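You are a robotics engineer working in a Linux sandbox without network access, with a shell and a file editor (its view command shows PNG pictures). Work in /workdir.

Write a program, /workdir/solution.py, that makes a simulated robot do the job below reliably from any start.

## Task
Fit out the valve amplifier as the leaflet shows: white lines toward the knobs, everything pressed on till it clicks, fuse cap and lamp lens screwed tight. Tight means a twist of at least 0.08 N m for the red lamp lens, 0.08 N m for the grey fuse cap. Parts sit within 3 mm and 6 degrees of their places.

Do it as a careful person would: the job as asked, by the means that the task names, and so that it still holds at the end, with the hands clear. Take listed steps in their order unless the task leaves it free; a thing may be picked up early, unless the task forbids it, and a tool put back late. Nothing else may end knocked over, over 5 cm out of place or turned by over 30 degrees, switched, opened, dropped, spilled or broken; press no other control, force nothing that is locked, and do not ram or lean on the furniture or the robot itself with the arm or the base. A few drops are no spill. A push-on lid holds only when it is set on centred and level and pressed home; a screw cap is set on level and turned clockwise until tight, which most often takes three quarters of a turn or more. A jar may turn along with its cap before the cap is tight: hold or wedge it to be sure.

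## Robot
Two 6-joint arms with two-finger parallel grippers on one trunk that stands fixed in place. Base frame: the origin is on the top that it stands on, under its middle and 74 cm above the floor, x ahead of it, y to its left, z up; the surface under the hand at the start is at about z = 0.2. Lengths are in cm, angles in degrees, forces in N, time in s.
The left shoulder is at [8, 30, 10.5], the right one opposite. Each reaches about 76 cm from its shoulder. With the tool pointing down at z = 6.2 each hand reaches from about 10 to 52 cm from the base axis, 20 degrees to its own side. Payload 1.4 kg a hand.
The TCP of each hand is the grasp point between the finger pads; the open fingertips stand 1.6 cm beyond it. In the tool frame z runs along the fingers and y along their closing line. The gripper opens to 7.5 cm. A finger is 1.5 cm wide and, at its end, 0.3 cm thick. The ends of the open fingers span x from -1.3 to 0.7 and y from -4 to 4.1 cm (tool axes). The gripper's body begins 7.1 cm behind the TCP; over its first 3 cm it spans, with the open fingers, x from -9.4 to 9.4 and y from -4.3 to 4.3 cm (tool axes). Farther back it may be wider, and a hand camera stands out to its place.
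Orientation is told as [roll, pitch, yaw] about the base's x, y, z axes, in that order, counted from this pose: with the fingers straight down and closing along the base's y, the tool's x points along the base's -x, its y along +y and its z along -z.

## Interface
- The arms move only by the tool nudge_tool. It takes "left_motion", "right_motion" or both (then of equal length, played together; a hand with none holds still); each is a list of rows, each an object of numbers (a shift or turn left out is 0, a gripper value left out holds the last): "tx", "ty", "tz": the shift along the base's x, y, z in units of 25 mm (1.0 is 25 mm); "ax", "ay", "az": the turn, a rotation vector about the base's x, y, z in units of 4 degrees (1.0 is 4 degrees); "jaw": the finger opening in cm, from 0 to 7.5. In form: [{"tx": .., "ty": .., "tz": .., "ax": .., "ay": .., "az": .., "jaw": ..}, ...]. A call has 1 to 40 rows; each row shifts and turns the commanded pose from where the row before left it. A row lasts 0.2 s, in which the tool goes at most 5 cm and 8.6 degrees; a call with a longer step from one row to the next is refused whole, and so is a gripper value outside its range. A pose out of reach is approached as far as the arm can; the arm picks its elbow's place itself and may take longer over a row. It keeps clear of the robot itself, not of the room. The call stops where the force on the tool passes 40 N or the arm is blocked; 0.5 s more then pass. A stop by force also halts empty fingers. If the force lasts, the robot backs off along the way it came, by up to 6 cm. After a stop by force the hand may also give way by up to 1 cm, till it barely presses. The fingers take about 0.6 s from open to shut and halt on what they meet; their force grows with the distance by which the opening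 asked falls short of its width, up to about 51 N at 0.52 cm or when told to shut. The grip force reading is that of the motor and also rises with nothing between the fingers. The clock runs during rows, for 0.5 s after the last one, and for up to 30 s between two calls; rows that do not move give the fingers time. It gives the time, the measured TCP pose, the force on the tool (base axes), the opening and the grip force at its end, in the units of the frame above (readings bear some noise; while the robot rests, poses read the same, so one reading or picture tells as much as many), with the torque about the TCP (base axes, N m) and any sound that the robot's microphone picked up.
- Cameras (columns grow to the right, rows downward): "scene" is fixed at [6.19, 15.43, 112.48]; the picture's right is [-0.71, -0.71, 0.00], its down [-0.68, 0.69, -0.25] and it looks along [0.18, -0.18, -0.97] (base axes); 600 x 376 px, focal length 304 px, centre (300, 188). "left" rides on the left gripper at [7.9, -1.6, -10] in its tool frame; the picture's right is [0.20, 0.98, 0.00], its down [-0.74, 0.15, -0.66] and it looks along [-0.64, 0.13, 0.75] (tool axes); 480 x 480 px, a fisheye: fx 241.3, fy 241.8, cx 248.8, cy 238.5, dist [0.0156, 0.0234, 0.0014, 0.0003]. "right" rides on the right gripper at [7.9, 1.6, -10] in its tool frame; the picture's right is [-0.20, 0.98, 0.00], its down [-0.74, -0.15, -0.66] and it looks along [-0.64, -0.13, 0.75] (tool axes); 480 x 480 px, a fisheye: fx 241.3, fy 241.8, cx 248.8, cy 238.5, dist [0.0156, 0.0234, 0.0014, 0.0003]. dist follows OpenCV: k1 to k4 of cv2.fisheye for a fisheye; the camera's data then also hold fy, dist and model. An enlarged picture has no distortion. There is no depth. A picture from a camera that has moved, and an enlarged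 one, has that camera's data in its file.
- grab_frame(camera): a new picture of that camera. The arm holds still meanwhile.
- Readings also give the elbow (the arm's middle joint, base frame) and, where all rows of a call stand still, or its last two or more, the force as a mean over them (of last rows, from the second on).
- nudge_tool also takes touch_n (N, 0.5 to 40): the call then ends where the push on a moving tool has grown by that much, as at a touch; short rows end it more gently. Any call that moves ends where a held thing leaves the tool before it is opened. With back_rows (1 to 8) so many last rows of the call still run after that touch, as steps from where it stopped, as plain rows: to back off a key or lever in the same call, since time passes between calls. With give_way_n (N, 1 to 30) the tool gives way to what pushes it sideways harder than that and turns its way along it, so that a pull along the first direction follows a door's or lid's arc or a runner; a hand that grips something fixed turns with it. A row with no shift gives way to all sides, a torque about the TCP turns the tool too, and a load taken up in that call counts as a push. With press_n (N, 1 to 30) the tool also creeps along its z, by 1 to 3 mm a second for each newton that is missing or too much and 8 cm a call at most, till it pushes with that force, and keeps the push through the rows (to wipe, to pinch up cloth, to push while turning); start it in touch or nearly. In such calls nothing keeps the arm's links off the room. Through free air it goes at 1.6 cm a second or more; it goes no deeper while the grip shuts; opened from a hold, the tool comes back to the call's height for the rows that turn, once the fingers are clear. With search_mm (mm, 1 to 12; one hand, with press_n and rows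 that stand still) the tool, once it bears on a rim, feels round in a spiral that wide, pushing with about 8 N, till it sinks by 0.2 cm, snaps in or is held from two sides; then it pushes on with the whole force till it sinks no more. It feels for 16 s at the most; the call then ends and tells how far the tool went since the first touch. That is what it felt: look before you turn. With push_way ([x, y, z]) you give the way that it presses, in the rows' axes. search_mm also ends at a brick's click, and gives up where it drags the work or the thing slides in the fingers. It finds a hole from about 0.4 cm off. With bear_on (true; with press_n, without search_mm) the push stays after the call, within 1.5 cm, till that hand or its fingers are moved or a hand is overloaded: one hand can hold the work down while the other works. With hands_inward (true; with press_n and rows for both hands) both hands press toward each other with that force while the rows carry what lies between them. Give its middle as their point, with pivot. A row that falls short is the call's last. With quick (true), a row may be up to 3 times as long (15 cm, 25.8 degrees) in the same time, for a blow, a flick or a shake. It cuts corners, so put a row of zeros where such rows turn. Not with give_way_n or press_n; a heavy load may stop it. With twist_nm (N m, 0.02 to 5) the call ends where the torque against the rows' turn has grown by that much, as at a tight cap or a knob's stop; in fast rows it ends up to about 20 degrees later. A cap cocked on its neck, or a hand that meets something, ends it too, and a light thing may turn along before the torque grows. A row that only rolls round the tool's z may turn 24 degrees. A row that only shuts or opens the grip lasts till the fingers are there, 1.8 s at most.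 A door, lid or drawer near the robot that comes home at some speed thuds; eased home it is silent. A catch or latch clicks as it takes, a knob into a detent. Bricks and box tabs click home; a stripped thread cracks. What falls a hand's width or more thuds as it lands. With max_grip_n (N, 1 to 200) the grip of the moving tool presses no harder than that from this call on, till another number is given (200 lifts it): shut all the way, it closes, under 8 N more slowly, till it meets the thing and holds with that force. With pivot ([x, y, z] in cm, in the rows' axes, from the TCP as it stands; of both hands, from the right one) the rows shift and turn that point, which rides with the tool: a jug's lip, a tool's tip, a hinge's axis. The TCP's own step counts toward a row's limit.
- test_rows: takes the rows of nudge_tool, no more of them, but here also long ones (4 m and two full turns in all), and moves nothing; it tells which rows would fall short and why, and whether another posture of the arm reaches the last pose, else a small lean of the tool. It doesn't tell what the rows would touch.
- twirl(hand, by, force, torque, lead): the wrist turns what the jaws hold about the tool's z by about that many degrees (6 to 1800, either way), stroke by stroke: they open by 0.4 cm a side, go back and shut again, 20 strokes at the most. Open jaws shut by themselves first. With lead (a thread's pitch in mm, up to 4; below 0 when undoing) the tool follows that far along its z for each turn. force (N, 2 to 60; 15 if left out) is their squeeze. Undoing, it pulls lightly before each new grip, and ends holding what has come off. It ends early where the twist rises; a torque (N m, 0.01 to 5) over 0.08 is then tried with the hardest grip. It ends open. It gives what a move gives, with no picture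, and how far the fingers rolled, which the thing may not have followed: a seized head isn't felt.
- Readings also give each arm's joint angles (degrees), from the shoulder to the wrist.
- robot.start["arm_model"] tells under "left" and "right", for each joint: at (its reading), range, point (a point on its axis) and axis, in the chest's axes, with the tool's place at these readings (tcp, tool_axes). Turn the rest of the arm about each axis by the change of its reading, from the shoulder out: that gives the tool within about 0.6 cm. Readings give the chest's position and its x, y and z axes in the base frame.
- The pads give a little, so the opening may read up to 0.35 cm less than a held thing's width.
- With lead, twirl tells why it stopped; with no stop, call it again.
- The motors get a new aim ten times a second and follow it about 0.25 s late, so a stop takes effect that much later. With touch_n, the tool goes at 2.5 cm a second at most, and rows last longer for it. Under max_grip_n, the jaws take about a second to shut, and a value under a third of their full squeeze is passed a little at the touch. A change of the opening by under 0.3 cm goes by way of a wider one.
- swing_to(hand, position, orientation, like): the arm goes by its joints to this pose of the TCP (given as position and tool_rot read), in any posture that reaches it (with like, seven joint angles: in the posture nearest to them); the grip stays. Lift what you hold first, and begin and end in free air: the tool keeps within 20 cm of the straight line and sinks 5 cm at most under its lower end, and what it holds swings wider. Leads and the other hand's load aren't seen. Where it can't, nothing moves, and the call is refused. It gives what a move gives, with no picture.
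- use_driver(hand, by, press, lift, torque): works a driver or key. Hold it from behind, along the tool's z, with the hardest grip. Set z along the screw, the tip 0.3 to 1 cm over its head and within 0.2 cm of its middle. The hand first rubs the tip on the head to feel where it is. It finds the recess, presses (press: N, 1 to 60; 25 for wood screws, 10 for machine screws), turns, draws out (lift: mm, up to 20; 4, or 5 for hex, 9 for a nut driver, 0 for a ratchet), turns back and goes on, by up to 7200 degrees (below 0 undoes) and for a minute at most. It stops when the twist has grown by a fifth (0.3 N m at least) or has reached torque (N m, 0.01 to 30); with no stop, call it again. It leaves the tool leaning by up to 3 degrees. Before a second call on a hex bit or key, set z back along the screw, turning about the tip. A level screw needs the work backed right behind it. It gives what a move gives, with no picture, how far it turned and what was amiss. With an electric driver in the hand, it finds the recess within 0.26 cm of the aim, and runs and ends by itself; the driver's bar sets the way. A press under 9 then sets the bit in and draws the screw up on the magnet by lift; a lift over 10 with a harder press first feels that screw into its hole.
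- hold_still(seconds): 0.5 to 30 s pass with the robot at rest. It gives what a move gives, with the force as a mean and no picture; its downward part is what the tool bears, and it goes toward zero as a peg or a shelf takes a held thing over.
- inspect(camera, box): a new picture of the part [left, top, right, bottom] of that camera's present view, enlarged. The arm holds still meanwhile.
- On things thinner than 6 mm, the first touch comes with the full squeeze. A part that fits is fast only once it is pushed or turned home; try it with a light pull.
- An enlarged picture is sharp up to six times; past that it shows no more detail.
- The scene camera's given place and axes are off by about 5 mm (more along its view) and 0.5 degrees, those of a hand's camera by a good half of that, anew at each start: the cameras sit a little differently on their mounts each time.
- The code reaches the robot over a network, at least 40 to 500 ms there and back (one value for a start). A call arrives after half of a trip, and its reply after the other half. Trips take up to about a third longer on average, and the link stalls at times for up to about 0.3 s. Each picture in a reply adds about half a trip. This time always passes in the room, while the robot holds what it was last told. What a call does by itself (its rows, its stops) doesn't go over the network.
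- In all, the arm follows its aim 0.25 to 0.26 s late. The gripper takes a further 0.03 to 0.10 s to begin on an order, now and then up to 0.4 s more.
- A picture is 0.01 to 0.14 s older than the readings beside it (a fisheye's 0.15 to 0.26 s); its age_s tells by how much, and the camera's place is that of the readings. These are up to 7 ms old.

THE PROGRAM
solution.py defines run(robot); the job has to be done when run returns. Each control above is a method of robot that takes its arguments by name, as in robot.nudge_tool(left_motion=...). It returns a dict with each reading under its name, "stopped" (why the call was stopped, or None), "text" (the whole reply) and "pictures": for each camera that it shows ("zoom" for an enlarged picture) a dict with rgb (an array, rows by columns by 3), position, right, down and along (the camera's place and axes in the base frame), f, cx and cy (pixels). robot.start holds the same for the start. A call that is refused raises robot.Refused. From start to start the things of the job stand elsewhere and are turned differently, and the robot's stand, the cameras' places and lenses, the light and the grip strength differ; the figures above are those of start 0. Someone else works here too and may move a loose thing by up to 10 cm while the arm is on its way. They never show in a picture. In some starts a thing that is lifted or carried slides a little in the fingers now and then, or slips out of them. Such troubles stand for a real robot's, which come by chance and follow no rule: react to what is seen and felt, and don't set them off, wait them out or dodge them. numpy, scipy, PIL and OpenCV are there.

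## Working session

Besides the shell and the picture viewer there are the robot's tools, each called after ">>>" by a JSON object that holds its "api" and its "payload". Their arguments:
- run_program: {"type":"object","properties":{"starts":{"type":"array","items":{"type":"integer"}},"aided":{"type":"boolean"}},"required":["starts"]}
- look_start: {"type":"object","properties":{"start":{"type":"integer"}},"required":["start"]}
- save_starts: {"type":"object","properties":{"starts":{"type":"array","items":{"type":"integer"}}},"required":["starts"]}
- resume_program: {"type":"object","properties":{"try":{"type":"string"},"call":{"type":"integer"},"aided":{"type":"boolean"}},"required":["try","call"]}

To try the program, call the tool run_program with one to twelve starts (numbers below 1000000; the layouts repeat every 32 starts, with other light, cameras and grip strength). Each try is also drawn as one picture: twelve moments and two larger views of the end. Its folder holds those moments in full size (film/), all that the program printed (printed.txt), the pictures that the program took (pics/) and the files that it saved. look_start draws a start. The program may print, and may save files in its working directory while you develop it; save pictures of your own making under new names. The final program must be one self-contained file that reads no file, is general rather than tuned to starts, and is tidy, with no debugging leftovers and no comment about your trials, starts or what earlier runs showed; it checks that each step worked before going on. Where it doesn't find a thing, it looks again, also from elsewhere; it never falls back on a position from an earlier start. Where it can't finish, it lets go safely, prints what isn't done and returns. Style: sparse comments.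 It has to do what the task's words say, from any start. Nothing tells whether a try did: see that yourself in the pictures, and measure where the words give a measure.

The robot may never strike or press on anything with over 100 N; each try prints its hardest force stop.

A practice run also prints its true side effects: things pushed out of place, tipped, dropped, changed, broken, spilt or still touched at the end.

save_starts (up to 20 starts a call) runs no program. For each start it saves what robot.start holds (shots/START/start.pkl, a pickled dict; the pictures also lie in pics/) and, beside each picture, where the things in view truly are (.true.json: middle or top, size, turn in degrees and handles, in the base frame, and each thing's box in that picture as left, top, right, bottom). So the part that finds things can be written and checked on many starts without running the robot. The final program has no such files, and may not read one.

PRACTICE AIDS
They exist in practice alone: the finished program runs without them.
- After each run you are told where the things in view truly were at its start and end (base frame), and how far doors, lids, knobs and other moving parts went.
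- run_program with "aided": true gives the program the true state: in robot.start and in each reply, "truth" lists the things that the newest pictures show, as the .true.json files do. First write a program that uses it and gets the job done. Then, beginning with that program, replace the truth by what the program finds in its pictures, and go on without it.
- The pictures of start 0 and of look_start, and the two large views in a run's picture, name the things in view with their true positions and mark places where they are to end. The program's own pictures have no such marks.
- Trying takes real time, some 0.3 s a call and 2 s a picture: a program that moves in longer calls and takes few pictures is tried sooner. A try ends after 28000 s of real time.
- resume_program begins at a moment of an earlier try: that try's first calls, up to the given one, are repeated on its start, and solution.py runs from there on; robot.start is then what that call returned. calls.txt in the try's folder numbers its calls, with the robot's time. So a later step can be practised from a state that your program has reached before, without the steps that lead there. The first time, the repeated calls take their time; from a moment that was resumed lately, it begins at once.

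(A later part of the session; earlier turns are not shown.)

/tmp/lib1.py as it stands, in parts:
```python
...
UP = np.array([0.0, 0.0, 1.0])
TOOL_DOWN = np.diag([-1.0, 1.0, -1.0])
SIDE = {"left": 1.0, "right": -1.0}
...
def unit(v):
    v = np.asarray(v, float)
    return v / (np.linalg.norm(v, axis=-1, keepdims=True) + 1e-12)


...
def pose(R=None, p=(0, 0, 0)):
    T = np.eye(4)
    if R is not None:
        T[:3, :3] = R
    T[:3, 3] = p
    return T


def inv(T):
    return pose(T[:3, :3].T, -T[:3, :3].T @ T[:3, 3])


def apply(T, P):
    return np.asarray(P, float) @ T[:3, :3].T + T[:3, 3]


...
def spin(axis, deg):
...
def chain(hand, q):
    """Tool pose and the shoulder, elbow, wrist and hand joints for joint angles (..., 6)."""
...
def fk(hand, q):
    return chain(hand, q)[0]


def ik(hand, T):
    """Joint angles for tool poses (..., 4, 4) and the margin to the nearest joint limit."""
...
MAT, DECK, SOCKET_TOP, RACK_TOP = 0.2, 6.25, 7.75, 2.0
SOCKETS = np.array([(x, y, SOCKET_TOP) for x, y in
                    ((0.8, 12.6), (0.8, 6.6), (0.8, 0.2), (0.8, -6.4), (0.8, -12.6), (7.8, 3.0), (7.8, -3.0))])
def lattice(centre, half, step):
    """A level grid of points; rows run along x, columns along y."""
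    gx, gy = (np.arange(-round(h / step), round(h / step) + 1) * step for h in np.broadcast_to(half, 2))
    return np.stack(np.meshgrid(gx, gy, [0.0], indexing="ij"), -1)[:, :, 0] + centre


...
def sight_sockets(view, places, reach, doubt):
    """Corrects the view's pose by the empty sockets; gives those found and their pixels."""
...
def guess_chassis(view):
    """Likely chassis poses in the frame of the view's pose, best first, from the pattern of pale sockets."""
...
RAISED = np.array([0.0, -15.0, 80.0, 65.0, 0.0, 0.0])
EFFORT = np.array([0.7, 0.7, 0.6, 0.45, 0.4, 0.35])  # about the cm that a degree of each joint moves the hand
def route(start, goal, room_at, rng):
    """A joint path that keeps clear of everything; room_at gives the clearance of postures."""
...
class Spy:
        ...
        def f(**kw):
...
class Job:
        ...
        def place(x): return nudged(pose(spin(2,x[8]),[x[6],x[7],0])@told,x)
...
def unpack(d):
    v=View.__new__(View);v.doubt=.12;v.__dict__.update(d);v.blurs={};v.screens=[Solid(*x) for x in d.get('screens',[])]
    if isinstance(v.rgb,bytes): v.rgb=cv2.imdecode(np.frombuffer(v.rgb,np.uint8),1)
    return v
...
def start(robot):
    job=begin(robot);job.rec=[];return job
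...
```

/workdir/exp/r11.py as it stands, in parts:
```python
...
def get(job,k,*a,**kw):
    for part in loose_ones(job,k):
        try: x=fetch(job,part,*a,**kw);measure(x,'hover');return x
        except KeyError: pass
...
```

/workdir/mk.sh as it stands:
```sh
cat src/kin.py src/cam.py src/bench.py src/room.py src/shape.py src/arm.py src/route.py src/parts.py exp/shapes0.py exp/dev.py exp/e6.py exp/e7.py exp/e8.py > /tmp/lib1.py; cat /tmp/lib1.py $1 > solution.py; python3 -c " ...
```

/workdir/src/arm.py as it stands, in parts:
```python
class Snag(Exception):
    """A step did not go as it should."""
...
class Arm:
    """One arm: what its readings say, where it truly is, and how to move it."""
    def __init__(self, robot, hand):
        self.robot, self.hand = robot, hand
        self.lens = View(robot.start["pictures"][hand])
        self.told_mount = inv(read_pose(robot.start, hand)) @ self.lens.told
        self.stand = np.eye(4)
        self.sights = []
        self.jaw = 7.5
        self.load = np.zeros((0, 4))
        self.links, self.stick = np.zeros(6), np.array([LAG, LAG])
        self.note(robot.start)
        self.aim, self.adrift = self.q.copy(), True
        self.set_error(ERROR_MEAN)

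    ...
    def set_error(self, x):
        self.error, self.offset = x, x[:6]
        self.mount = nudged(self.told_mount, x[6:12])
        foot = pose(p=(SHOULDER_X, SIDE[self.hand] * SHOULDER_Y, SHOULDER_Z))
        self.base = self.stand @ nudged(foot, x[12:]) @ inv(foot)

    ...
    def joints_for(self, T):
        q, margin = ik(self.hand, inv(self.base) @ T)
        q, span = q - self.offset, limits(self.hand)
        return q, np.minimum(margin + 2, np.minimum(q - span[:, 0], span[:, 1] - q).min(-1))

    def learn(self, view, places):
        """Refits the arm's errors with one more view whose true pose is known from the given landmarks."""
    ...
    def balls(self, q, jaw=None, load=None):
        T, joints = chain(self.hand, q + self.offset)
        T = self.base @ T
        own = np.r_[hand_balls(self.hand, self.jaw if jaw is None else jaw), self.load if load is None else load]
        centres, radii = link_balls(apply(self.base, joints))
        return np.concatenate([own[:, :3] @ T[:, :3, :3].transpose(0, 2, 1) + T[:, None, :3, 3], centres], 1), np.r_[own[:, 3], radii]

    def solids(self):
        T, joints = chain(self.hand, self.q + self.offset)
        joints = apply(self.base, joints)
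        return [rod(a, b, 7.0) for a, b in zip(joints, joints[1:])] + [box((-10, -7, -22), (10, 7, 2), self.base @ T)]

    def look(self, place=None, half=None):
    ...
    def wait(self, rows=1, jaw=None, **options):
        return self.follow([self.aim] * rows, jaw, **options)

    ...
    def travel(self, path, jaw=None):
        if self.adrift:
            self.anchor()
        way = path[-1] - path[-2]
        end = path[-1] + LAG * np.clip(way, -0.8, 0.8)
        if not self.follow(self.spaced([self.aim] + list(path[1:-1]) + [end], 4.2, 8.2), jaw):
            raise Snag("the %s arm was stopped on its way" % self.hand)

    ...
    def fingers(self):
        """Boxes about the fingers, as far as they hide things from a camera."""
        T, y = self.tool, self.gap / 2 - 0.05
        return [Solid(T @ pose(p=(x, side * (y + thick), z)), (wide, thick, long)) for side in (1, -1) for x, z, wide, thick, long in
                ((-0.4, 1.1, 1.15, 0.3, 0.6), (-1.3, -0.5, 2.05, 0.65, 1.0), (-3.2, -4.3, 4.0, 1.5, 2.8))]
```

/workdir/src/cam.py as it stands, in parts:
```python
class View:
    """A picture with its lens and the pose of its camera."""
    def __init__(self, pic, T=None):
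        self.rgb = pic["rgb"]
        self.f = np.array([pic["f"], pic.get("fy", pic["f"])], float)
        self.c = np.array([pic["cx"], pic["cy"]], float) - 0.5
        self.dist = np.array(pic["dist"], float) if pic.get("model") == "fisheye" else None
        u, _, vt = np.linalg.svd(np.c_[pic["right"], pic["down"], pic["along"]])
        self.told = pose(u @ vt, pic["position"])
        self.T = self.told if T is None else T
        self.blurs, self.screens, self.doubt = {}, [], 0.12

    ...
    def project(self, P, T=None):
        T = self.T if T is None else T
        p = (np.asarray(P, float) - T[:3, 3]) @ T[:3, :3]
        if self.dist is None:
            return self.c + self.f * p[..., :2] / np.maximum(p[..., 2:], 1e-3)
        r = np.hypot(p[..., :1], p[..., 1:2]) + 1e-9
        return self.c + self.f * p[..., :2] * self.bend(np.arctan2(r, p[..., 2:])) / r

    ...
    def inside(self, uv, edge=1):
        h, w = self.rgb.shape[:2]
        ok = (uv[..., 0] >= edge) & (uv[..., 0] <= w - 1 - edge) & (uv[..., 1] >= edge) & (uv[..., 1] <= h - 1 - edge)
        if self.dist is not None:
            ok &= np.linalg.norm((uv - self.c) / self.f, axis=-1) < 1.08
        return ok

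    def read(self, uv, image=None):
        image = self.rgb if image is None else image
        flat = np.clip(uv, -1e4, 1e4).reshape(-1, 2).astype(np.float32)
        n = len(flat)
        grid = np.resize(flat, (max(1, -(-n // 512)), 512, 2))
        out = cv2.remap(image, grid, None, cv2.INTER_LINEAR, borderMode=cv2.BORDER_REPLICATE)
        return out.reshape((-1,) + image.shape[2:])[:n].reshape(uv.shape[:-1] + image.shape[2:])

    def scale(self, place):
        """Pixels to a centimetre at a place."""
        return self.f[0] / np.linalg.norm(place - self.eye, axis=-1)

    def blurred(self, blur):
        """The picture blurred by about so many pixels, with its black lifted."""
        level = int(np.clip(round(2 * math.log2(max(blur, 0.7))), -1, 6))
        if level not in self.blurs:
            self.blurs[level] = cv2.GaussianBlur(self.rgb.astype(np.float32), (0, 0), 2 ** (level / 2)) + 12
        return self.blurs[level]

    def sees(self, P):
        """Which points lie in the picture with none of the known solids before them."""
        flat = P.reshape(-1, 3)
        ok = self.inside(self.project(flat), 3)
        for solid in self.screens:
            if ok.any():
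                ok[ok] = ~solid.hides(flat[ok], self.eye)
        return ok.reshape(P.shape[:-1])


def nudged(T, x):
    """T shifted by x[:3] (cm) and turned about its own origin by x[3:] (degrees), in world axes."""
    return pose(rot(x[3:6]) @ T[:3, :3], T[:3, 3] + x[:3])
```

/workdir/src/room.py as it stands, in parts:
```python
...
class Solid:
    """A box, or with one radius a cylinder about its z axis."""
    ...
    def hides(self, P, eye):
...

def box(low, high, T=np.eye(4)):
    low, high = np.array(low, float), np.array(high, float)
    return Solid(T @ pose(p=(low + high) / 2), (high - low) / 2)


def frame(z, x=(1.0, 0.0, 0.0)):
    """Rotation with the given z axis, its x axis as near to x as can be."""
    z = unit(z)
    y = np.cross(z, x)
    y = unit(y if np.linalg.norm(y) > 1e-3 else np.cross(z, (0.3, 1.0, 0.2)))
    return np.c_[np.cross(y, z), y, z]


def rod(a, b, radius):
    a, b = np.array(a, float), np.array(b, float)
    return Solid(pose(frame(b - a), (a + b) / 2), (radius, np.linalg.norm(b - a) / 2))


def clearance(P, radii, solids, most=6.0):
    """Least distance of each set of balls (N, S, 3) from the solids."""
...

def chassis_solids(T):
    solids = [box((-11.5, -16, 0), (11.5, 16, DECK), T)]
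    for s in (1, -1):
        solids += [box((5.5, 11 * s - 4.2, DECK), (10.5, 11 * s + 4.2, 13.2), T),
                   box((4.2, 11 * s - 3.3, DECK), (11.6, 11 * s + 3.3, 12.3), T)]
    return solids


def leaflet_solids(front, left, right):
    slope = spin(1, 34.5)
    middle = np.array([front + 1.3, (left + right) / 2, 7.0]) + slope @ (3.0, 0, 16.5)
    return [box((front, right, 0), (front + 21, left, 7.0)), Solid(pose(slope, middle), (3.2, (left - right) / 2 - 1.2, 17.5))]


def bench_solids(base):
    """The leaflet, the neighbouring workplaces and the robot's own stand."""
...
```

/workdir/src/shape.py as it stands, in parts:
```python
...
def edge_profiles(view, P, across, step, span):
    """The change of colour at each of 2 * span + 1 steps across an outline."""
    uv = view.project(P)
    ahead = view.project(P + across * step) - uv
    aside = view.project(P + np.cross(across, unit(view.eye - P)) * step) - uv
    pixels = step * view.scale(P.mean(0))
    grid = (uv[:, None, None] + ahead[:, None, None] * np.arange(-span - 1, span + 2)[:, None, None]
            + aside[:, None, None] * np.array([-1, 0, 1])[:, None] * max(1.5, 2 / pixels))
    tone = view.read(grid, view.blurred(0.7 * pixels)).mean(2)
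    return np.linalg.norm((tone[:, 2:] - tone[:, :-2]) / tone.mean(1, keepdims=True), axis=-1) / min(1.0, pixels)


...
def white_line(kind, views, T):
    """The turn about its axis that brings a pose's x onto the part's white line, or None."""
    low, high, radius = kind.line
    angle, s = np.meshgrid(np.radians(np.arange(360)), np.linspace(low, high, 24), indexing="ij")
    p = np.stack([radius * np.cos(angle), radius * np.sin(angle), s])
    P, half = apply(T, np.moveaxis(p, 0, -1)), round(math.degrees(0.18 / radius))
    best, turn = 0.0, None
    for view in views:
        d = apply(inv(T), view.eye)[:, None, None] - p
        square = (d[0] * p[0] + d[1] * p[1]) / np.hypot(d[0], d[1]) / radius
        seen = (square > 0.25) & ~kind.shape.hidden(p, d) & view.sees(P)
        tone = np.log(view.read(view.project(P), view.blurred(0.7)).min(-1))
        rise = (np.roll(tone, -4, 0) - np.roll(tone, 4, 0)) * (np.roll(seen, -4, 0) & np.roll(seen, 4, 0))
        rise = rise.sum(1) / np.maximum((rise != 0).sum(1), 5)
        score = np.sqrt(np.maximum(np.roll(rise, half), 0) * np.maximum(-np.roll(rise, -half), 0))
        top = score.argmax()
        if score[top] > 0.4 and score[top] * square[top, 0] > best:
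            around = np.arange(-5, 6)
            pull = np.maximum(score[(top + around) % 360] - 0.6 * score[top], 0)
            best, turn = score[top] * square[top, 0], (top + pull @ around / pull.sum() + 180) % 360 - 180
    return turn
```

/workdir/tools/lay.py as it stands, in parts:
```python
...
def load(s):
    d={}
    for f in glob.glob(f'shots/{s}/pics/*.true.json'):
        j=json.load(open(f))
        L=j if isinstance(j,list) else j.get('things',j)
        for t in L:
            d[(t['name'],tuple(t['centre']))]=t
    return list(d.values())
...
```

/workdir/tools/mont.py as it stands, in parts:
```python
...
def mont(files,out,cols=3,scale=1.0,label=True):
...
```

```bash
cd /workdir && cat exp/r11.py; cat exp/r10.py | head -45; cat tools/lay.py tools/yc.py tools/mont.py tools/lg.sh; ls runs shots/0 shots/0/pics
```

```text
def back(x):
    relax(x);x.arm.glide(up(x.arm.tool,x.goal[2,3]+x.entry+.5-(x.arm.tool@x.held)[2,3]),.4)
def trial(x,off,yaw):
    line_up(x,off,yaw);measure(x,'TRY %s %s'%(off,yaw),loose=(.15,1));line_up(x,off,yaw);peck(x,.5);g=x.goal
    x.goal=pose(p=off)@g@pose(spin(2,yaw));ok=press(x,(2,4,6));x.goal=g;measure(x,'res',adopt=False,loose=(.2,2));return ok
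def get(job,k,*a,**kw):
    for part in loose_ones(job,k):
        try: x=fetch(job,part,*a,**kw);measure(x,'hover');return x
        except KeyError: pass
def about(p,a): return pose(p=p)@pose(spin(2,a))@pose(p=-p)
def sweep(x,T0,a,b,F=0):
    arm=x.arm;q,m=arm.joints_for(np.array([about(x.place,t)@T0 for t in np.linspace(a,b,int(abs(a-b)/6)+2)]));assert m.min()>0,m
    arm.follow([t+np.degrees(jacobian(arm.hand,u,x.held[:3,3])[2]*-F/100)/STIFFNESS for t,u in zip(arm.lead(q),q[1:])])
def run(robot):
    job=start(robot);robot=job.robot;which={-7.5:17}.get(job.yc) or (8 if len(loose_ones(job,SMALL))==2 else 12)
    if which==12:
        for k,si,z,e,sh in ((LENS,3,.35,1.1,LAMP),(CAP,4,1.5,.8,HOLDER)):
            x=get(job,k,seat(FRONT[si]+[0,0,z]),e,sh,FRONT[si],tilts=[25],like=25);trial(x,(0,0,0),0);press(x,(3,3));relax(x);arm=x.arm;T0=arm.tool;a=0
            for n in range(10):
                sweep(x,T0,a,-37,2);state(x,'turned');arm.wait(2,arm.gap+1.6);sweep(x,T0,-37,38);a=38;home(arm,about(x.place,38)@T0,PAD,(.12,.15,2,2))
                v=arm.look(x.goal[:3,3]+[0,0,1],2);job.data.append((k.name,'stroke',pack(v),tr(job,k,x.goal),arm.tool,arm.gap))
                if n<9: arm.wait(4,0,max_grip_n=(10,10,10,10,10,10,20,200,200)[n])
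            pickle.dump((job.data,job.rec),open('data.pkl','wb'));leave(x)
    if which==17:
        x=get(job,BIG,seat(SOCKETS[3]-[0,0,1.37]),1.37,SOCKET,SOCKETS[3])
        for yaw in (30,20,14,10,7,0):
            if trial(x,(0,0,0),yaw): break
            back(x)
        relax(x);q=x.arm.q.copy()
        for F in (3,6,9,12,15,18):
            x.arm.follow([q+x.arm.yielding(x.held[:3,3],np.array([0,0,F]))]);d=state(x,'pull%d'%F)
            if d[2]>.5: break
        measure(x,'pulled',adopt=False)
    if which==8:
        x=get(job,SMALL,seat(SOCKETS[0]-[0,0,1.37]),1.37,SOCKET,SOCKETS[0]);trial(x,(0,0,0),0)
        relax(x);leave(x)
        x=get(job,CAN,seat(SOCKETS[0]-[0,0,1.45]),7.9,SMALL.shape,SOCKETS[0]-[0,0,1.37]);line_up(x);measure(x,'lined');line_up(x);peck(x,1)
        for z in (5,3.5,2.5,1.8,1): x.arm.glide(up(x.goal,z)@inv(x.held),.4);state(x,'down%g'%z)
        measure(x,'low',adopt=False);press(x,(2,4,6,8,11,14));relax(x);measure(x,'end',adopt=False);leave(x)

def back(x):
    relax(x);x.arm.glide(up(x.arm.tool,x.goal[2,3]+x.entry+.5-(x.arm.tool@x.held)[2,3]),.4)
def trial(x,off,yaw):
    line_up(x,off,yaw);measure(x,'TRY %s %s'%(off,yaw),loose=(.15,1));line_up(x,off,yaw);peck(x,.5);g=x.goal
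    x.goal=pose(p=off)@g@pose(spin(2,yaw));ok=press(x,(2,4,6));x.goal=g;measure(x,'res',adopt=False,loose=(.2,2));return ok
def get(job,k,*a,**kw):
    for part in loose_ones(job,k):
        try: x=fetch(job,part,*a,**kw);measure(x,'hover');return x
        except KeyError: pass
def run(robot):
    job=start(robot);robot=job.robot;which={-7.5:17}.get(job.yc) or (8 if len(loose_ones(job,SMALL))==2 else 12)
    if which==17:
        x=get(job,FUSE,seat(FRONT[4]+[0,0,.05]),2.15,HOLDER,FRONT[4]);line_up(x);peck(x);press(x,(2,3,4,4));relax(x);leave(x)
        for k,si,z,e,sh in ((LENS,3,.3,1.15,LAMP),(CAP,4,1.5,1.75,HOLDER)):
            x=get(job,k,seat(FRONT[si]+[0,0,z]),e,sh,FRONT[si],tilts=[0],like=0);trial(x,(0,0,0),0);relax(x)
            for n in range(3):
                x.arm.note(robot.twirl(hand=x.arm.hand,by=360,force=25,lead=2,torque=.12));x.arm.adrift=True;x.arm.jaw=x.arm.gap;state(x,'twirl');log('q',x.arm.q)
                x.other.look(x.place+[0,0,1.5],3);tr(job,k,x.goal)
            x.arm.anchor();leave(x)
    if which==8:
        x=get(job,SMALL,seat(SOCKETS[0]-[0,0,1.37]),1.37,SOCKET,SOCKETS[0])
        for yaw in (45,20,12,8,5,0):
            if trial(x,(0,0,0),yaw): break
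            back(x)
        relax(x);leave(x)
        x=get(job,CAN,seat(SOCKETS[0]-[0,0,1.45]),7.9,SMALL.shape,SOCKETS[0]-[0,0,1.37]);line_up(x);measure(x,'lined');line_up(x);peck(x,1)
        for z in (5,3.5,2.5,1.8,1): x.arm.glide(up(x.goal,z)@inv(x.held),.4);state(x,'down%g'%z)
        measure(x,'low',adopt=False);press(x,(2,4,6,8,11,14));relax(x);measure(x,'end',adopt=False);leave(x)
    if which==12:
        x=get(job,BIG,seat(SOCKETS[2]-[0,0,1.37]),1.37,SOCKET,SOCKETS[2])
        for off in ((.4,0,0),(0,.3,0),(-.25,0,0),(0,-.2,0),(.15,0,0),(0,0,0)):
            if trial(x,off,0): break
            back(x)
        relax(x);leave(x)
        p=np.array([-3.2,23,2.]);x=get(job,CAPACITOR,seat(p-[0,0,1.4]),1.4,Shape([(0,1.1,1)],[],[(-2,-1,.01)]),p)
        for off in ((.3,0,0),(0,.2,0),(0,0,0)):
            trial(x,off,0)
            if any(off): back(x)
        relax(x);leave(x)
import json,glob,sys
import numpy as np
def load(s):
    d={}
    for f in glob.glob(f'shots/{s}/pics/*.true.json'):
        j=json.load(open(f))
        L=j if isinstance(j,list) else j.get('things',j)
        for t in L:
            d[(t['name'],tuple(t['centre']))]=t
    return list(d.values())
if __name__=='__main__':
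    print(open('shots/0/pics/000_left.true.json').read()[:900])
    short={'blue can capacitor':'C','small red valve':'r','big brown valve':'B','tall black valve':'T','screening can':'can','big cream knob':'K','small black knob':'k','red lamp lens':'lens','grey fuse cap':'cap'}
    for s in range(32):
        if s==23: continue
        L=load(s)
        fu=[t for t in L if 'cartridge' in t['name']]
        yc=fu[0]['centre'][1]-23 if fu else None
        print(s,yc,' '.join(f"{short[t['name']]}({t['centre'][0]:.0f},{t['centre'][1]:.0f}{',L%.0f'%t.get('yaw',0) if t.get('tilt',0)>30 else ''})" for t in sorted(L,key=lambda t:t['name']) if t['name'] in short))
YC={0: -7.5, 1: -12.5, 2: -2.5, 3: -12.5, 4: -12.5, 5: 2.5, 6: -22.5, 7: -2.5, 8: -2.5, 9: -22.5, 10: 2.5, 11: -7.5, 12: -2.5, 13: -22.5, 14: -12.5, 15: -22.5, 16: -2.5, 17: -7.5, 18: -2.5, 19: -22.5, 20: -2.5, 21: -7.5, 22: -32.5, 24: 2.5, 25: -2.5, 26: -12.5, 27: -22.5, 28: -7.5, 29: -2.5, 30: -12.5, 31: -12.5}
import sys
from PIL import Image, ImageDraw
def mont(files,out,cols=3,scale=1.0,label=True):
    ims=[Image.open(f).convert('RGB') if isinstance(f,str) else Image.fromarray(f) for f in files]
    if scale!=1: ims=[i.resize((int(i.width*scale),int(i.height*scale)),Image.LANCZOS) for i in ims]
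    w=max(i.width for i in ims);h=max(i.height for i in ims)
    rows=(len(ims)+cols-1)//cols
    W=Image.new('RGB',(w*min(cols,len(ims)),h*rows))
    for k,i in enumerate(ims):
        if label and isinstance(files[k],str): ImageDraw.Draw(i).text((2,2),'/'.join(files[k].split('/')[-3:]).replace('pics/',''),fill=(255,255,0))
        W.paste(i,((k%cols)*w,(k//cols)*h))
    W.save(out)
if __name__=='__main__':
    mont(sys.argv[4:],sys.argv[1],int(sys.argv[2]),float(sys.argv[3]))
sed -n "/${2:-saved cal}/,\$p" runs/$1/log.txt | grep -v "\] go " | sed -E 's/^\[([0-9]+) [0-9]+s p[0-9]+\]/\1/; s/ +/ /g; s/\[ /[/g; s/ \]/]/g; s/np.float64//g; s/([ \[-])0\./\1./g' | cut -c1-${3:-230}
runs:
003_start0
004_start3
004_start8
005_start40
005_start8
006_start12
007_start10
008_start10
008_start12
008_start17
008_start20
008_start21
008_start28
009_start20
009_start28
010_start17
010_start20
010_start21
011_start21
012_start13
012_start8
013_start8
014_start8
015_start1
015_start13
015_start17
015_start20
016_start17
016_start8
017_start12
017_start17
017_start8
018_start12
018_start17
018_start8

shots/0:
pics
start.pkl

shots/0/pics:
000_left.json
000_left.png
000_left.true.json
000_right.json
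000_right.png
000_right.true.json
000_scene.json
000_scene.png
000_scene.true.json
```

View /workdir/start0/pics/000_scene.png

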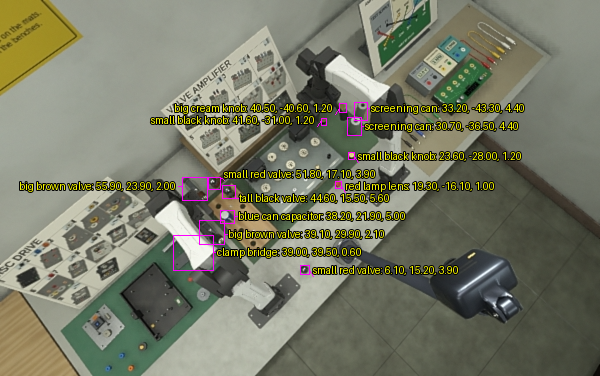

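```bash
cd /workdir && sh mk.sh exp/r11.py && cat > /tmp/a.py <<'E'
import sys;sys.path[:0]=['/tmp','tools']
from lib1 import *
from mont import mont
d=pickle.load(open('runs/015_start17/data2.pkl','rb'))
print(type(d), d.keys() if isinstance(d,dict) else len(d))
S=d['survey'];V=[unpack(s[1]) for s in S]
print([(s[0],v.rgb.shape,round(v.f[0])) for s,v in zip(S,V)])
mont([v.rgb for s,v in zip(S,V) if s[0]=='scene'],'/tmp/a.png',4,.62)
mont([v.rgb for s,v in zip(S,V) if s[0]!='scene'],'/tmp/b.png',3,.8)
for t in d['truth']: print(t['name'],t['centre'],t.get('yaw'),t.get('tilt'))
E
rm -f /tmp/a.png /tmp/b.png; python3 /tmp/a.py
```

```text
<class 'dict'> dict_keys(['yc', 'truth', 'survey', 'close', 'arms'])
[('scene', (376, 600, 3), 1414), ('scene', (376, 600, 3), 1462), ('scene', (376, 600, 3), 1414), ('scene', (376, 600, 3), 1462), ('scene', (376, 600, 3), 1414), ('scene', (376, 600, 3), 1479), ('right', (480, 480, 3), 315), ('right', (480, 480, 3), 297), ('right', (480, 480, 3), 325), ('right', (480, 480, 3), 297), ('left', (480, 480, 3), 307), ('left', (480, 480, 3), 318), ('left', (480, 480, 3), 304)]
white cartridge fuse [25.4, 15.5, 1.8] 90.0 0
blue can capacitor [46.6, 30.6, 1.9] 35.0 90
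blue can capacitor [16.6, 20.5, 4.5] 63.0 0
small red valve [31.8, 30.5, 4.1] 120.0 0
small red valve [14.2, -5.4, 3.9] -78.0 0
screening can [22.4, -43.3, 4.4] 85.0 0
screening can [51.4, -34.5, 4.4] 91.0 3
big brown valve [44.7, 22.0, 6.4] -80.0 0
big brown valve [12.9, 9.3, 2.0] 48.0 84
tall black valve [44.6, 15.5, 5.6] -106.0 0
grey fuse cap [49.6, -41.7, 1.3] 110.0 0
red lamp lens [19.2, -34.7, 1.0] -36.0 5
big cream knob [30.0, -36.6, 1.2] -109.0 0
small black knob [32.3, -29.0, 1.2] -71.0 0
small black knob [15.4, -13.2, 1.0] 122.0 0
clamp bridge [38.9, 38.3, 0.6] -99.0 0
blue plug [10.7, -54.7, 0.8] 90.0 90
blue plug [10.7, -58.3, 0.8] 90.0 90
amplifier chassis [35.0, -7.5, 6.6] -90.0 0
black test lead [20.1, -49.5, 0.4] None None
grey gear [25.0, 46.2, 0.9] 90.0 0
leaflet [61.6, -7.5, 20.4] -90.0 0
yellow gear [25.0, 33.2, 0.9] 90.0 0
```

View /tmp/a.png

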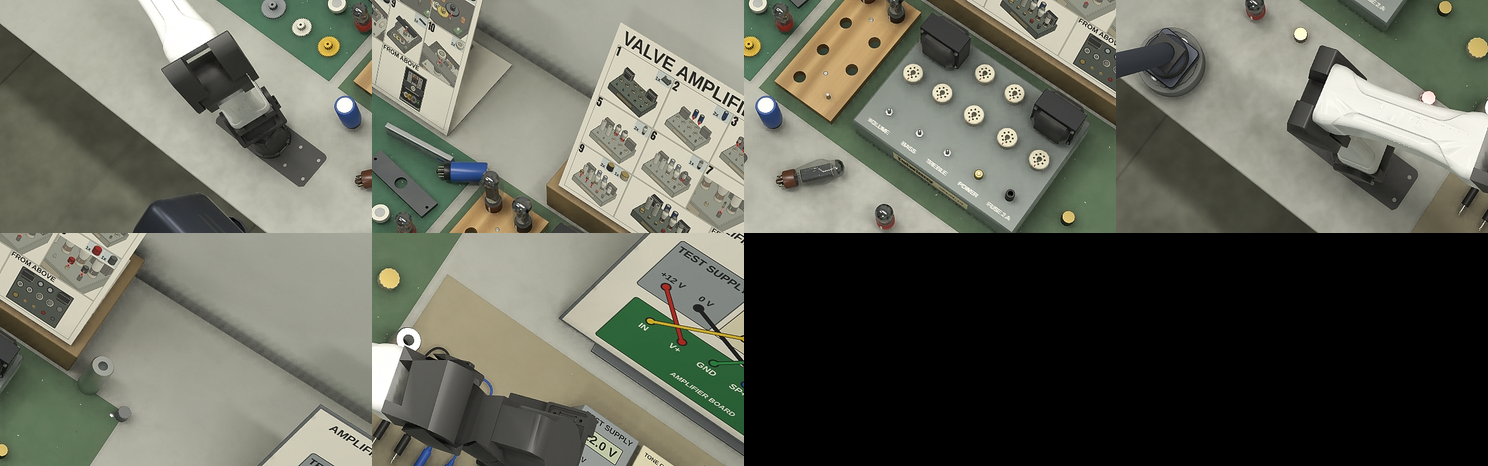

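View /tmp/b.png

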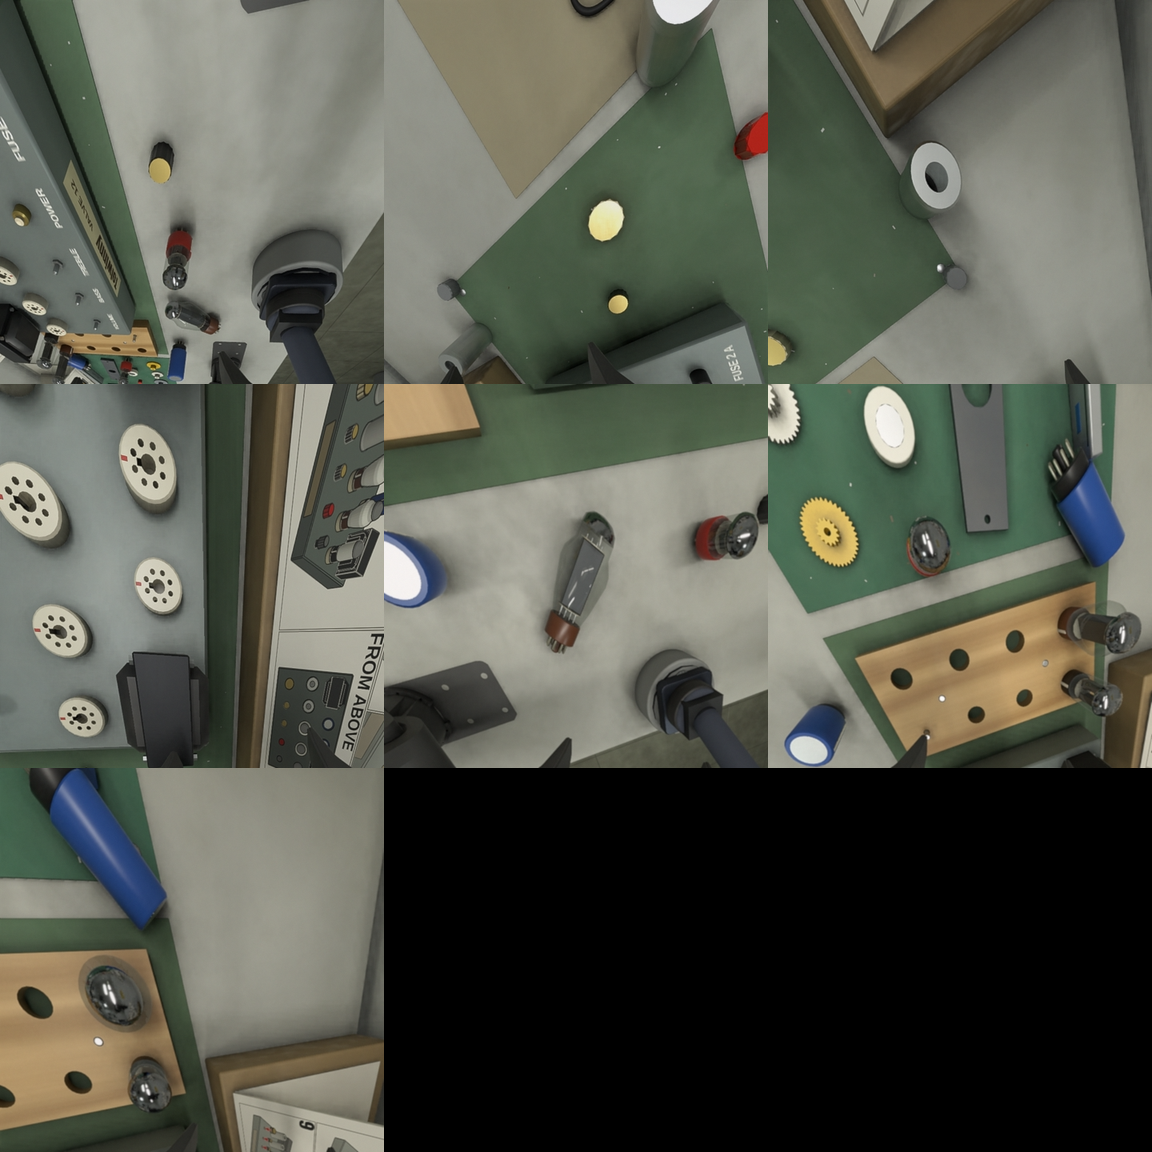

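```bash
cd /workdir && python3 - <<'E'
import re
s=open('src/cam.py').read()
s=s.replace("self.blurs, self.screens, self.doubt = {}, [], 0.12","self.screens, self.doubt = [], 0.12")
a=s.index("    def blurred(");b=s.index("    def sees(")
s=s[:a]+'''    def tones(self, uv, blur):
        """Colours at pixels, blurred by so many pixels and with their black lifted."""
        blur, size = max(blur, 0.7), np.array(self.rgb.shape[1::-1])
        low = np.clip(uv.reshape(-1, 2).min(0) - 3 * blur - 1, 0, size - 2).astype(int)
        high = np.clip(uv.reshape(-1, 2).max(0) + 3 * blur + 3, low + 2, size).astype(int)
        patch = self.rgb[low[1]:high[1], low[0]:high[0]].astype(np.float32)
        return self.read(uv - low, cv2.GaussianBlur(patch, (0, 0), blur)) + 12

'''+s[b:]
s=s.replace('''        ok = self.inside(self.project(flat), 3)
        for solid in self.screens:
            if ok.any():
                ok[ok] = ~solid.hides(flat[ok], self.eye)
        return ok.reshape(P.shape[:-1])
''','''        ok = self.inside(self.project(flat), 3)
        ok[ok] = in_sight(flat[ok], self.eye, self.screens)
        return ok.reshape(P.shape[:-1])
''')
open('src/cam.py','w').write(s)
s=open('src/shape.py').read()
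s=s.replace("view.read(grid, view.blurred(0.7 * pixels))","view.tones(grid, 0.7 * pixels)").replace("view.read(view.project(P), view.blurred(0.7))","view.tones(view.project(P), 0.7)")
open('src/shape.py','w').write(s)
s=open('src/room.py').read()
s=s.replace('''def box(low''','''def in_sight(P, eye, solids):
    ok = np.ones(len(P), bool)
    if len(P):
        low, high = np.minimum(P.min(0), eye), np.maximum(P.max(0), eye)
        for solid in solids:
            if (solid.low < high).all() and (solid.high > low).all():
                ok &= ~solid.hides(P, eye)
    return ok


def box(low''')
open('src/room.py','w').write(s)
E
cat > src/station.py <<'E'


def work_area():
    """Places on the table where loose parts may be."""
    P = lattice(np.array([-0.5, 1.0, 1.5]), (34, 47), 2.0).reshape(-1, 3)
    return P[np.hypot(P[:, 0], P[:, 1]) < 53]


class Station:
    """The robot at its bench: where things are, how to get about and how to look."""

    def __init__(self, robot):
        self.robot, self.rng = robot, np.random.default_rng(1)
        self.arms = [Arm(robot, hand) for hand in SIDE]
        self.scene = View(robot.start["pictures"]["scene"])
        self.fixed, self.parts = [], []
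        self.unknown = [box((-45, -70, 0), (40, 70, 12.5))]

    def other(self, arm):
        return self.arms[arm is self.arms[0]]

    def things(self, but=None):
        return self.fixed + [s for part in self.parts if part is not but and part.T is not None for s in part.solids()]

    def room(self, arm, q, solids=None, **hand):
        """Clearance of an arm in each of the postures q."""
        if not len(q):
            return np.zeros(0)
        P, radii = arm.balls(q, **hand)
        if solids is None:
            solids = self.things() + self.unknown + self.other(arm).solids()
        return np.minimum(clearance(P, radii, solids), (P[..., 2] - radii).min(1) - MAT)

    def go(self, arm, q, jaw=None):
        solids = self.things() + self.unknown + self.other(arm).solids()
        arm.travel(route(arm.q, q, lambda via: self.room(arm, via, solids), self.rng), jaw)

    def park(self, arm):
        if np.abs(arm.q - arm.parked).max() > 5:
            self.go(arm, arm.parked)

    def stand_clear(self):
        for arm in self.arms:
            here = fk(arm.hand, arm.q)
            q, margin = ik(arm.hand, np.array([nudged(here, np.array([0, 0, 12, 0, -lean, 0])) for lean in range(20, 65, 5)]))
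            arm.travel([arm.q, q[np.argmax(np.minimum(margin, 3))], RAISED, arm.parked])

    def overlook(self, place=None, half=None):
        """A picture of the scene camera: all of it, or enlarged about a place."""
        scene = self.scene
        if place is None:
            view = View(self.robot.grab_frame(camera="scene")["pictures"]["scene"], scene.T)
        else:
            whole = np.array(scene.rgb.shape[1::-1])
            size = whole * np.clip(half * scene.scale(place) / whole[1], 1 / 12, 0.49)
            uv = np.clip(scene.project(place), size, whole - size)
            frame_box = [float(v) for v in np.clip(np.r_[uv - size, uv + size], 0, np.tile(whole, 2))]
            view = View(self.robot.inspect(camera="scene", box=frame_box)["pictures"]["zoom"], scene.T)
        view.screens, view.doubt = self.fixed + self.arms[0].solids(5.0) + self.arms[1].solids(5.0), 0.3
        return view

    def look(self, arm, place, half):
        view = arm.look(place, half)
        view.screens = self.fixed + arm.fingers() + arm.solids(5.0)[:2] + self.other(arm).solids(5.0)
        return view

    def find_chassis(self):
        """Places the scene camera and the robot in the bench frame."""
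        scene = self.scene
        for guess in guess_chassis(View(self.robot.grab_frame(camera="scene")["pictures"]["scene"]))[:10]:
            scene.T = inv(guess) @ scene.told
            view = self.overlook(SOCKETS.mean(0), 15)
            told = view.T
            seen = sight_sockets(view, SOCKETS, 2.0, (3, 3))
            if seen and len(seen[0]) >= 6:
                break
        else:
            raise Snag("the chassis is not to be seen")

        def shift(x):
            return pose(spin(2, x[8]), (x[6], x[7], 0))

        def misfit(x):
            pixels = view.project(seen[0], nudged(shift(x) @ told, x)) - seen[1]
            return np.r_[pixels.ravel() / 0.1, x / (0.5, 0.5, 0.8, 0.4, 0.4, 0.4, 20, 20, 20)]
        x = least_squares(misfit, np.zeros(9)).x
        scene.T = nudged(shift(x) @ scene.T, x)
        stand = shift(x) @ inv(guess)
        self.fixed = chassis_solids() + bench_solids(stand)
        for arm in self.arms:
            arm.stand = stand
            arm.set_error(arm.error)

    def postures(self, arm, low, high, count):
        """Random postures with the tool in a box, and the camera's pose in each."""
        rng, T = self.rng, np.tile(np.eye(4), (count, 1, 1))
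        T[:, :3, :3] = (spin(2, rng.uniform(-180, 180, count)) @ spin(1, -rng.uniform(0, 55, count))
                        @ spin(2, rng.uniform(-120, 120, count)) @ TOOL_DOWN)
        T[:, :3, 3] = rng.uniform(low, high, (count, 3))
        q, margin = arm.joints_for(T)
        return q[margin > 6], T[margin > 6]

    def calibrate(self, arm, count=8):
        """Learns an arm's errors by looking at the empty sockets in postures that differ widely."""
        q, T = self.postures(arm, (-16, -22, 16), (9, 22, 25), 20000)
        eye = (T @ arm.mount)[:, :3, 3]
        seen = arm.faces(T, SOCKETS) & (unit(eye[:, None] - SOCKETS)[..., 2] > 0.6)
        q = q[(seen.sum(1) >= 6) & (eye[:, 0] < 6)][:600]
        q = q[self.room(arm, q) > 3]
        for _ in range(3):
            if len(q) < count:
                break
            picks = [np.argmin(np.abs(q - np.median(q, 0)).sum(1))]
            while len(picks) < count - len(arm.sights):
                picks.append(np.linalg.norm((q[:, None] - q[picks]) / q.std(0), axis=-1).min(1).argmax())
            todo, q = list(q[picks]), np.delete(q, picks, 0)
            while todo:
                self.go(arm, todo.pop(0))
                arm.wait()
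                view = arm.look()
                seen = sight_sockets(view, SOCKETS, 2.8, (1.5, 4))
                if seen:
                    arm.learn(view, seen[0])
                todo.sort(key=lambda goal: np.linalg.norm((goal - arm.q) * EFFORT))
            if len(arm.sights) >= count - 1:
                return
        if len(arm.sights) < 4:
            raise Snag("the %s hand's camera does not find the sockets" % arm.hand)

    def cover(self, look, cells, half):
        """Enlarged pictures from one viewpoint that take in the cells."""
        views, least = [], min(8, len(cells) / 8)
        while len(cells) > least and len(views) < 9:
            beside = np.linalg.norm(cells[:, None] - cells, axis=-1) < 0.9 * half
            group = beside[beside.sum(1).argmax()]
            if group.sum() <= least:
                break
            views.append(look(cells[group].mean(0) + 2 * UP, half))
            cells = cells[~group & ~(views[-1].sees(cells) & views[-1].sees(cells + 5 * UP))]
        return views

    def survey(self, cells, visits):
        """Pictures that show the cells from several sides."""
        cells = cells[clearance(cells[:, None], np.array([0.4]), self.fixed) > 0]
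        scene = self.scene
        scene.screens = self.fixed + self.arms[0].solids(5.0) + self.arms[1].solids(5.0)
        views = self.cover(self.overlook, cells[scene.sees(cells)], 16)
        options = []
        for arm in self.arms:
            q, T = self.postures(arm, cells.min(0) + (-12, -12, 16), cells.max(0) + (8, 12, 30), 5000)
            clear = np.flatnonzero(self.room(arm, q[:260]) > 4)[:120]
            for goal, eye, seen in zip(q[clear], (T[clear] @ arm.mount)[:, :3, 3], arm.faces(T[clear], cells)):
                way = unit(eye - cells)
                worth = seen * np.clip(4 * way[:, 2] - 2, 0, 1) * np.clip((62 - np.linalg.norm(eye - cells, axis=1)) / 20, 0, 1)
                worth[worth > 0] *= in_sight(cells[worth > 0], eye, self.things())
                options.append((arm, goal, way, worth))
        for _ in range(visits if options else 0):
            seen = np.array([view.sees(cells) for view in views] + [np.zeros(len(cells))])
            ways = np.array([unit(view.eye - cells) for view in views] + [cells])
            need = 0.3 ** (seen / np.maximum((seen * ((ways[:, None] * ways).sum(-1) > 0.97)).sum(1), 1)).sum(0)
            gains = [need * worth * np.clip(8 * (1 - (seen * (ways * way).sum(-1)).max(0)), 0, 1) for _, _, way, worth in options]
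            best = int(np.argmax([gain.sum() for gain in gains]))
            arm, goal = options.pop(best)[:2]
            if gains[best].sum() < 0.006 * len(cells) or not options:
                break
            self.reach(arm, goal)
            arm.wait()
            views += self.cover(lambda place, half: self.look(arm, place, half), cells[gains[best] > 0.02], 17)
        return views

    def reach(self, arm, q, jaw=None):
        """Takes an arm to a posture; the other arm makes way if need be."""
        other = self.other(arm)
        if self.room(arm, np.linspace(arm.q, q, 12), other.solids()).min() < 3.5:
            self.park(other)
        self.go(arm, q, jaw)
E
python3 - <<'E'
s=open('/workdir/src/arm.py').read()
s=s.replace('''    def solids(self):
        T, joints = chain(self.hand, self.q + self.offset)
        joints = apply(self.base, joints)
        return [rod(a, b, 7.0) for a, b in zip(joints, joints[1:])] + [box((-10, -7, -22), (10, 7, 2), self.base @ T)]
''','''    def solids(self, girth=7.0):
        T, joints = chain(self.hand, self.q + self.offset)
        T, joints, y = self.base @ T, apply(self.base, joints), -1.7 * SIDE[self.hand]
        hand = [box((-10, -4.6, -22), (1.2, 4.6, -6), T), box((0, y - 2.2, -13), (10.6, y + 2.2, -8.8), T)]
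        load = [Solid(T @ pose(p=ball[:3]), [ball[3]] * 2) for ball in self.load]
        return [rod(a, b, girth) for a, b in zip(joints, joints[1:])] + hand + self.fingers() + load

    def faces(self, T, P):
        """Which points lie well within the camera's field, clear of the fingers, for each tool pose."""
        way = unit((P - (T @ self.mount)[:, None, :3, 3]) @ T[:, :3, :3])
        return (way @ self.mount[:3, 2] > 0.62) & (way[..., 0] > -0.42)
''')
s=s.replace('''        self.stand = np.eye(4)
''','''        self.stand, self.parked = np.eye(4), RAISED + (75 * SIDE[hand], 0, 0, 0, 0, 0)
''')
open('/workdir/src/arm.py','w').write(s)
s=open('/workdir/src/room.py').read()
a=s.index("def chassis_solids");b=s.index("def leaflet_solids")
s=s[:a]+'''def chassis_solids():
    """The chassis, its two transformers and the rack beside it."""
    solids = [box((-11.5, -16, 0), (11.5, 16, DECK)), box((-12.7, 20, 0), (12.7, 32.4, RACK_TOP))]
    for s in (1, -1):
        solids += [box((5.5, 11 * s - 4.2, DECK), (10.5, 11 * s + 4.2, 13.2)), box((4.2, 11 * s - 3.3, DECK), (11.6, 11 * s + 3.3, 12.3))]
    return solids


'''+s[b:]
open('/workdir/src/room.py','w').write(s)
E
grep -n "zoom" -r runs/015_start17/pics/*.json | head -2; ls runs/015_start17/pics | head -20; cat runs/015_start17/pics/$(ls runs/015_start17/pics | grep json | tail -1) | head -c 900; cat tools/maps.py | head -40
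```

```text
000_left.json
000_left.png
000_right.json
000_right.png
000_scene.json
000_scene.png
006_scene.json
006_scene.png
007_zoom.json
007_zoom.png
008_zoom.json
008_zoom.png
009_zoom.json
009_zoom.png
010_zoom.json
010_zoom.png
011_zoom.json
011_zoom.png
012_zoom.json
012_zoom.png
{"position": [4.54, -13.97, 18.43], "right": [-0.5715, 0.779, 0.2581], "down": [0.4772, 0.0596, 0.8768], "along": [0.6676, 0.6242, -0.4058], "f": 581.4, "cx": 356.8, "cy": 576.7, "age_s": 0.197}import sys;sys.path[:0]=['/tmp','tools']
from lib1 import *
from mont import mont
rng=np.random.default_rng(0)
FITS=pickle.load(open('/tmp/fits.pkl','rb'));ims=[]
def maps(L,s0,s1,rmax,st):
    s,r=np.meshgrid(np.arange(s0,s1,st),np.arange(.1,rmax,st));F=np.zeros(s.shape);G=F.copy();n=0;m=F+1e-3
    for v,T,sh in L:
        R,out,high=[a[0] for a in facing(T[None,:3,3],T[None,:3,2],v.eye)];im=np.log(v.blurred(.8));e=1/v.scale(T[:3,3])
        def rise(c,sn,nz):
            p=np.stack([r*c,r*sn,s],-1);P=T[:3,3]+p@R;N=unit(np.stack([c+0*r,sn+0*r,nz+0*r],-1))@R
            d=np.linalg.norm(v.read(v.project(P+e*N),im)-v.read(v.project(P-e*N),im),axis=-1);return d/(d+.25)
        for sg in (1,-1): F+=rise(r/out,sg*np.sqrt(1-np.minimum(r/out,1)**2),0);n+=1
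        for a in np.radians([-50,-35,-20,-7,7,20,35,50,140,160,180,200,220]):
            c,sn=math.cos(a),math.sin(a);G+=rise(c,sn,-(c*(out-r*c)-sn*r*sn)/(high-s+1e-6));m+=1
    o=np.vstack([F/F.max(),(G-G.min())/(G.max()-G.min())]);o=cv2.applyColorMap((o*255).astype(np.uint8),cv2.COLORMAP_INFERNO)[...,::-1];o=cv2.resize(o,None,fx=2,fy=2).copy()
    for x in np.arange(math.ceil(s0),s1,1 if st>.02 else .5): u=int(2*(x-s0)/st+1);o[::6,u]=(0,255,255);cv2.putText(o,'%g'%x,(u,10),0,.35,(255,255,255))
    for y in np.arange(.5,rmax-.05,.5):
        for b in (0,2*len(s)): o[b+int(2*(y-.1)/st+1),::6]=(0,255,255)
    return o
if __name__=='__main__':
  for k,sh in SH.items():
    L=[]
    for name,T0,V,t in FITS:
        if name==k.name:
            for v in map(unpack,V):
                T,sc=align(sh,[v],T0,lambda T:difference(T0,T)/[.1,.1,.1,.3,.3,.3],(.2,.1,.05))
                d=T[:3,3]-T0[:3,3];u=unit(v.eye-T0[:3,3]);T[:3,3]-=u*(u@d)
                if sc>.3: L.append((v,T,sh))
    ims.append(maps(L,-.4,k.length+.4,k.radius+.3,.026 if k.length>4 else .013))
  mont(ims,'/tmp/a.png',2)
```

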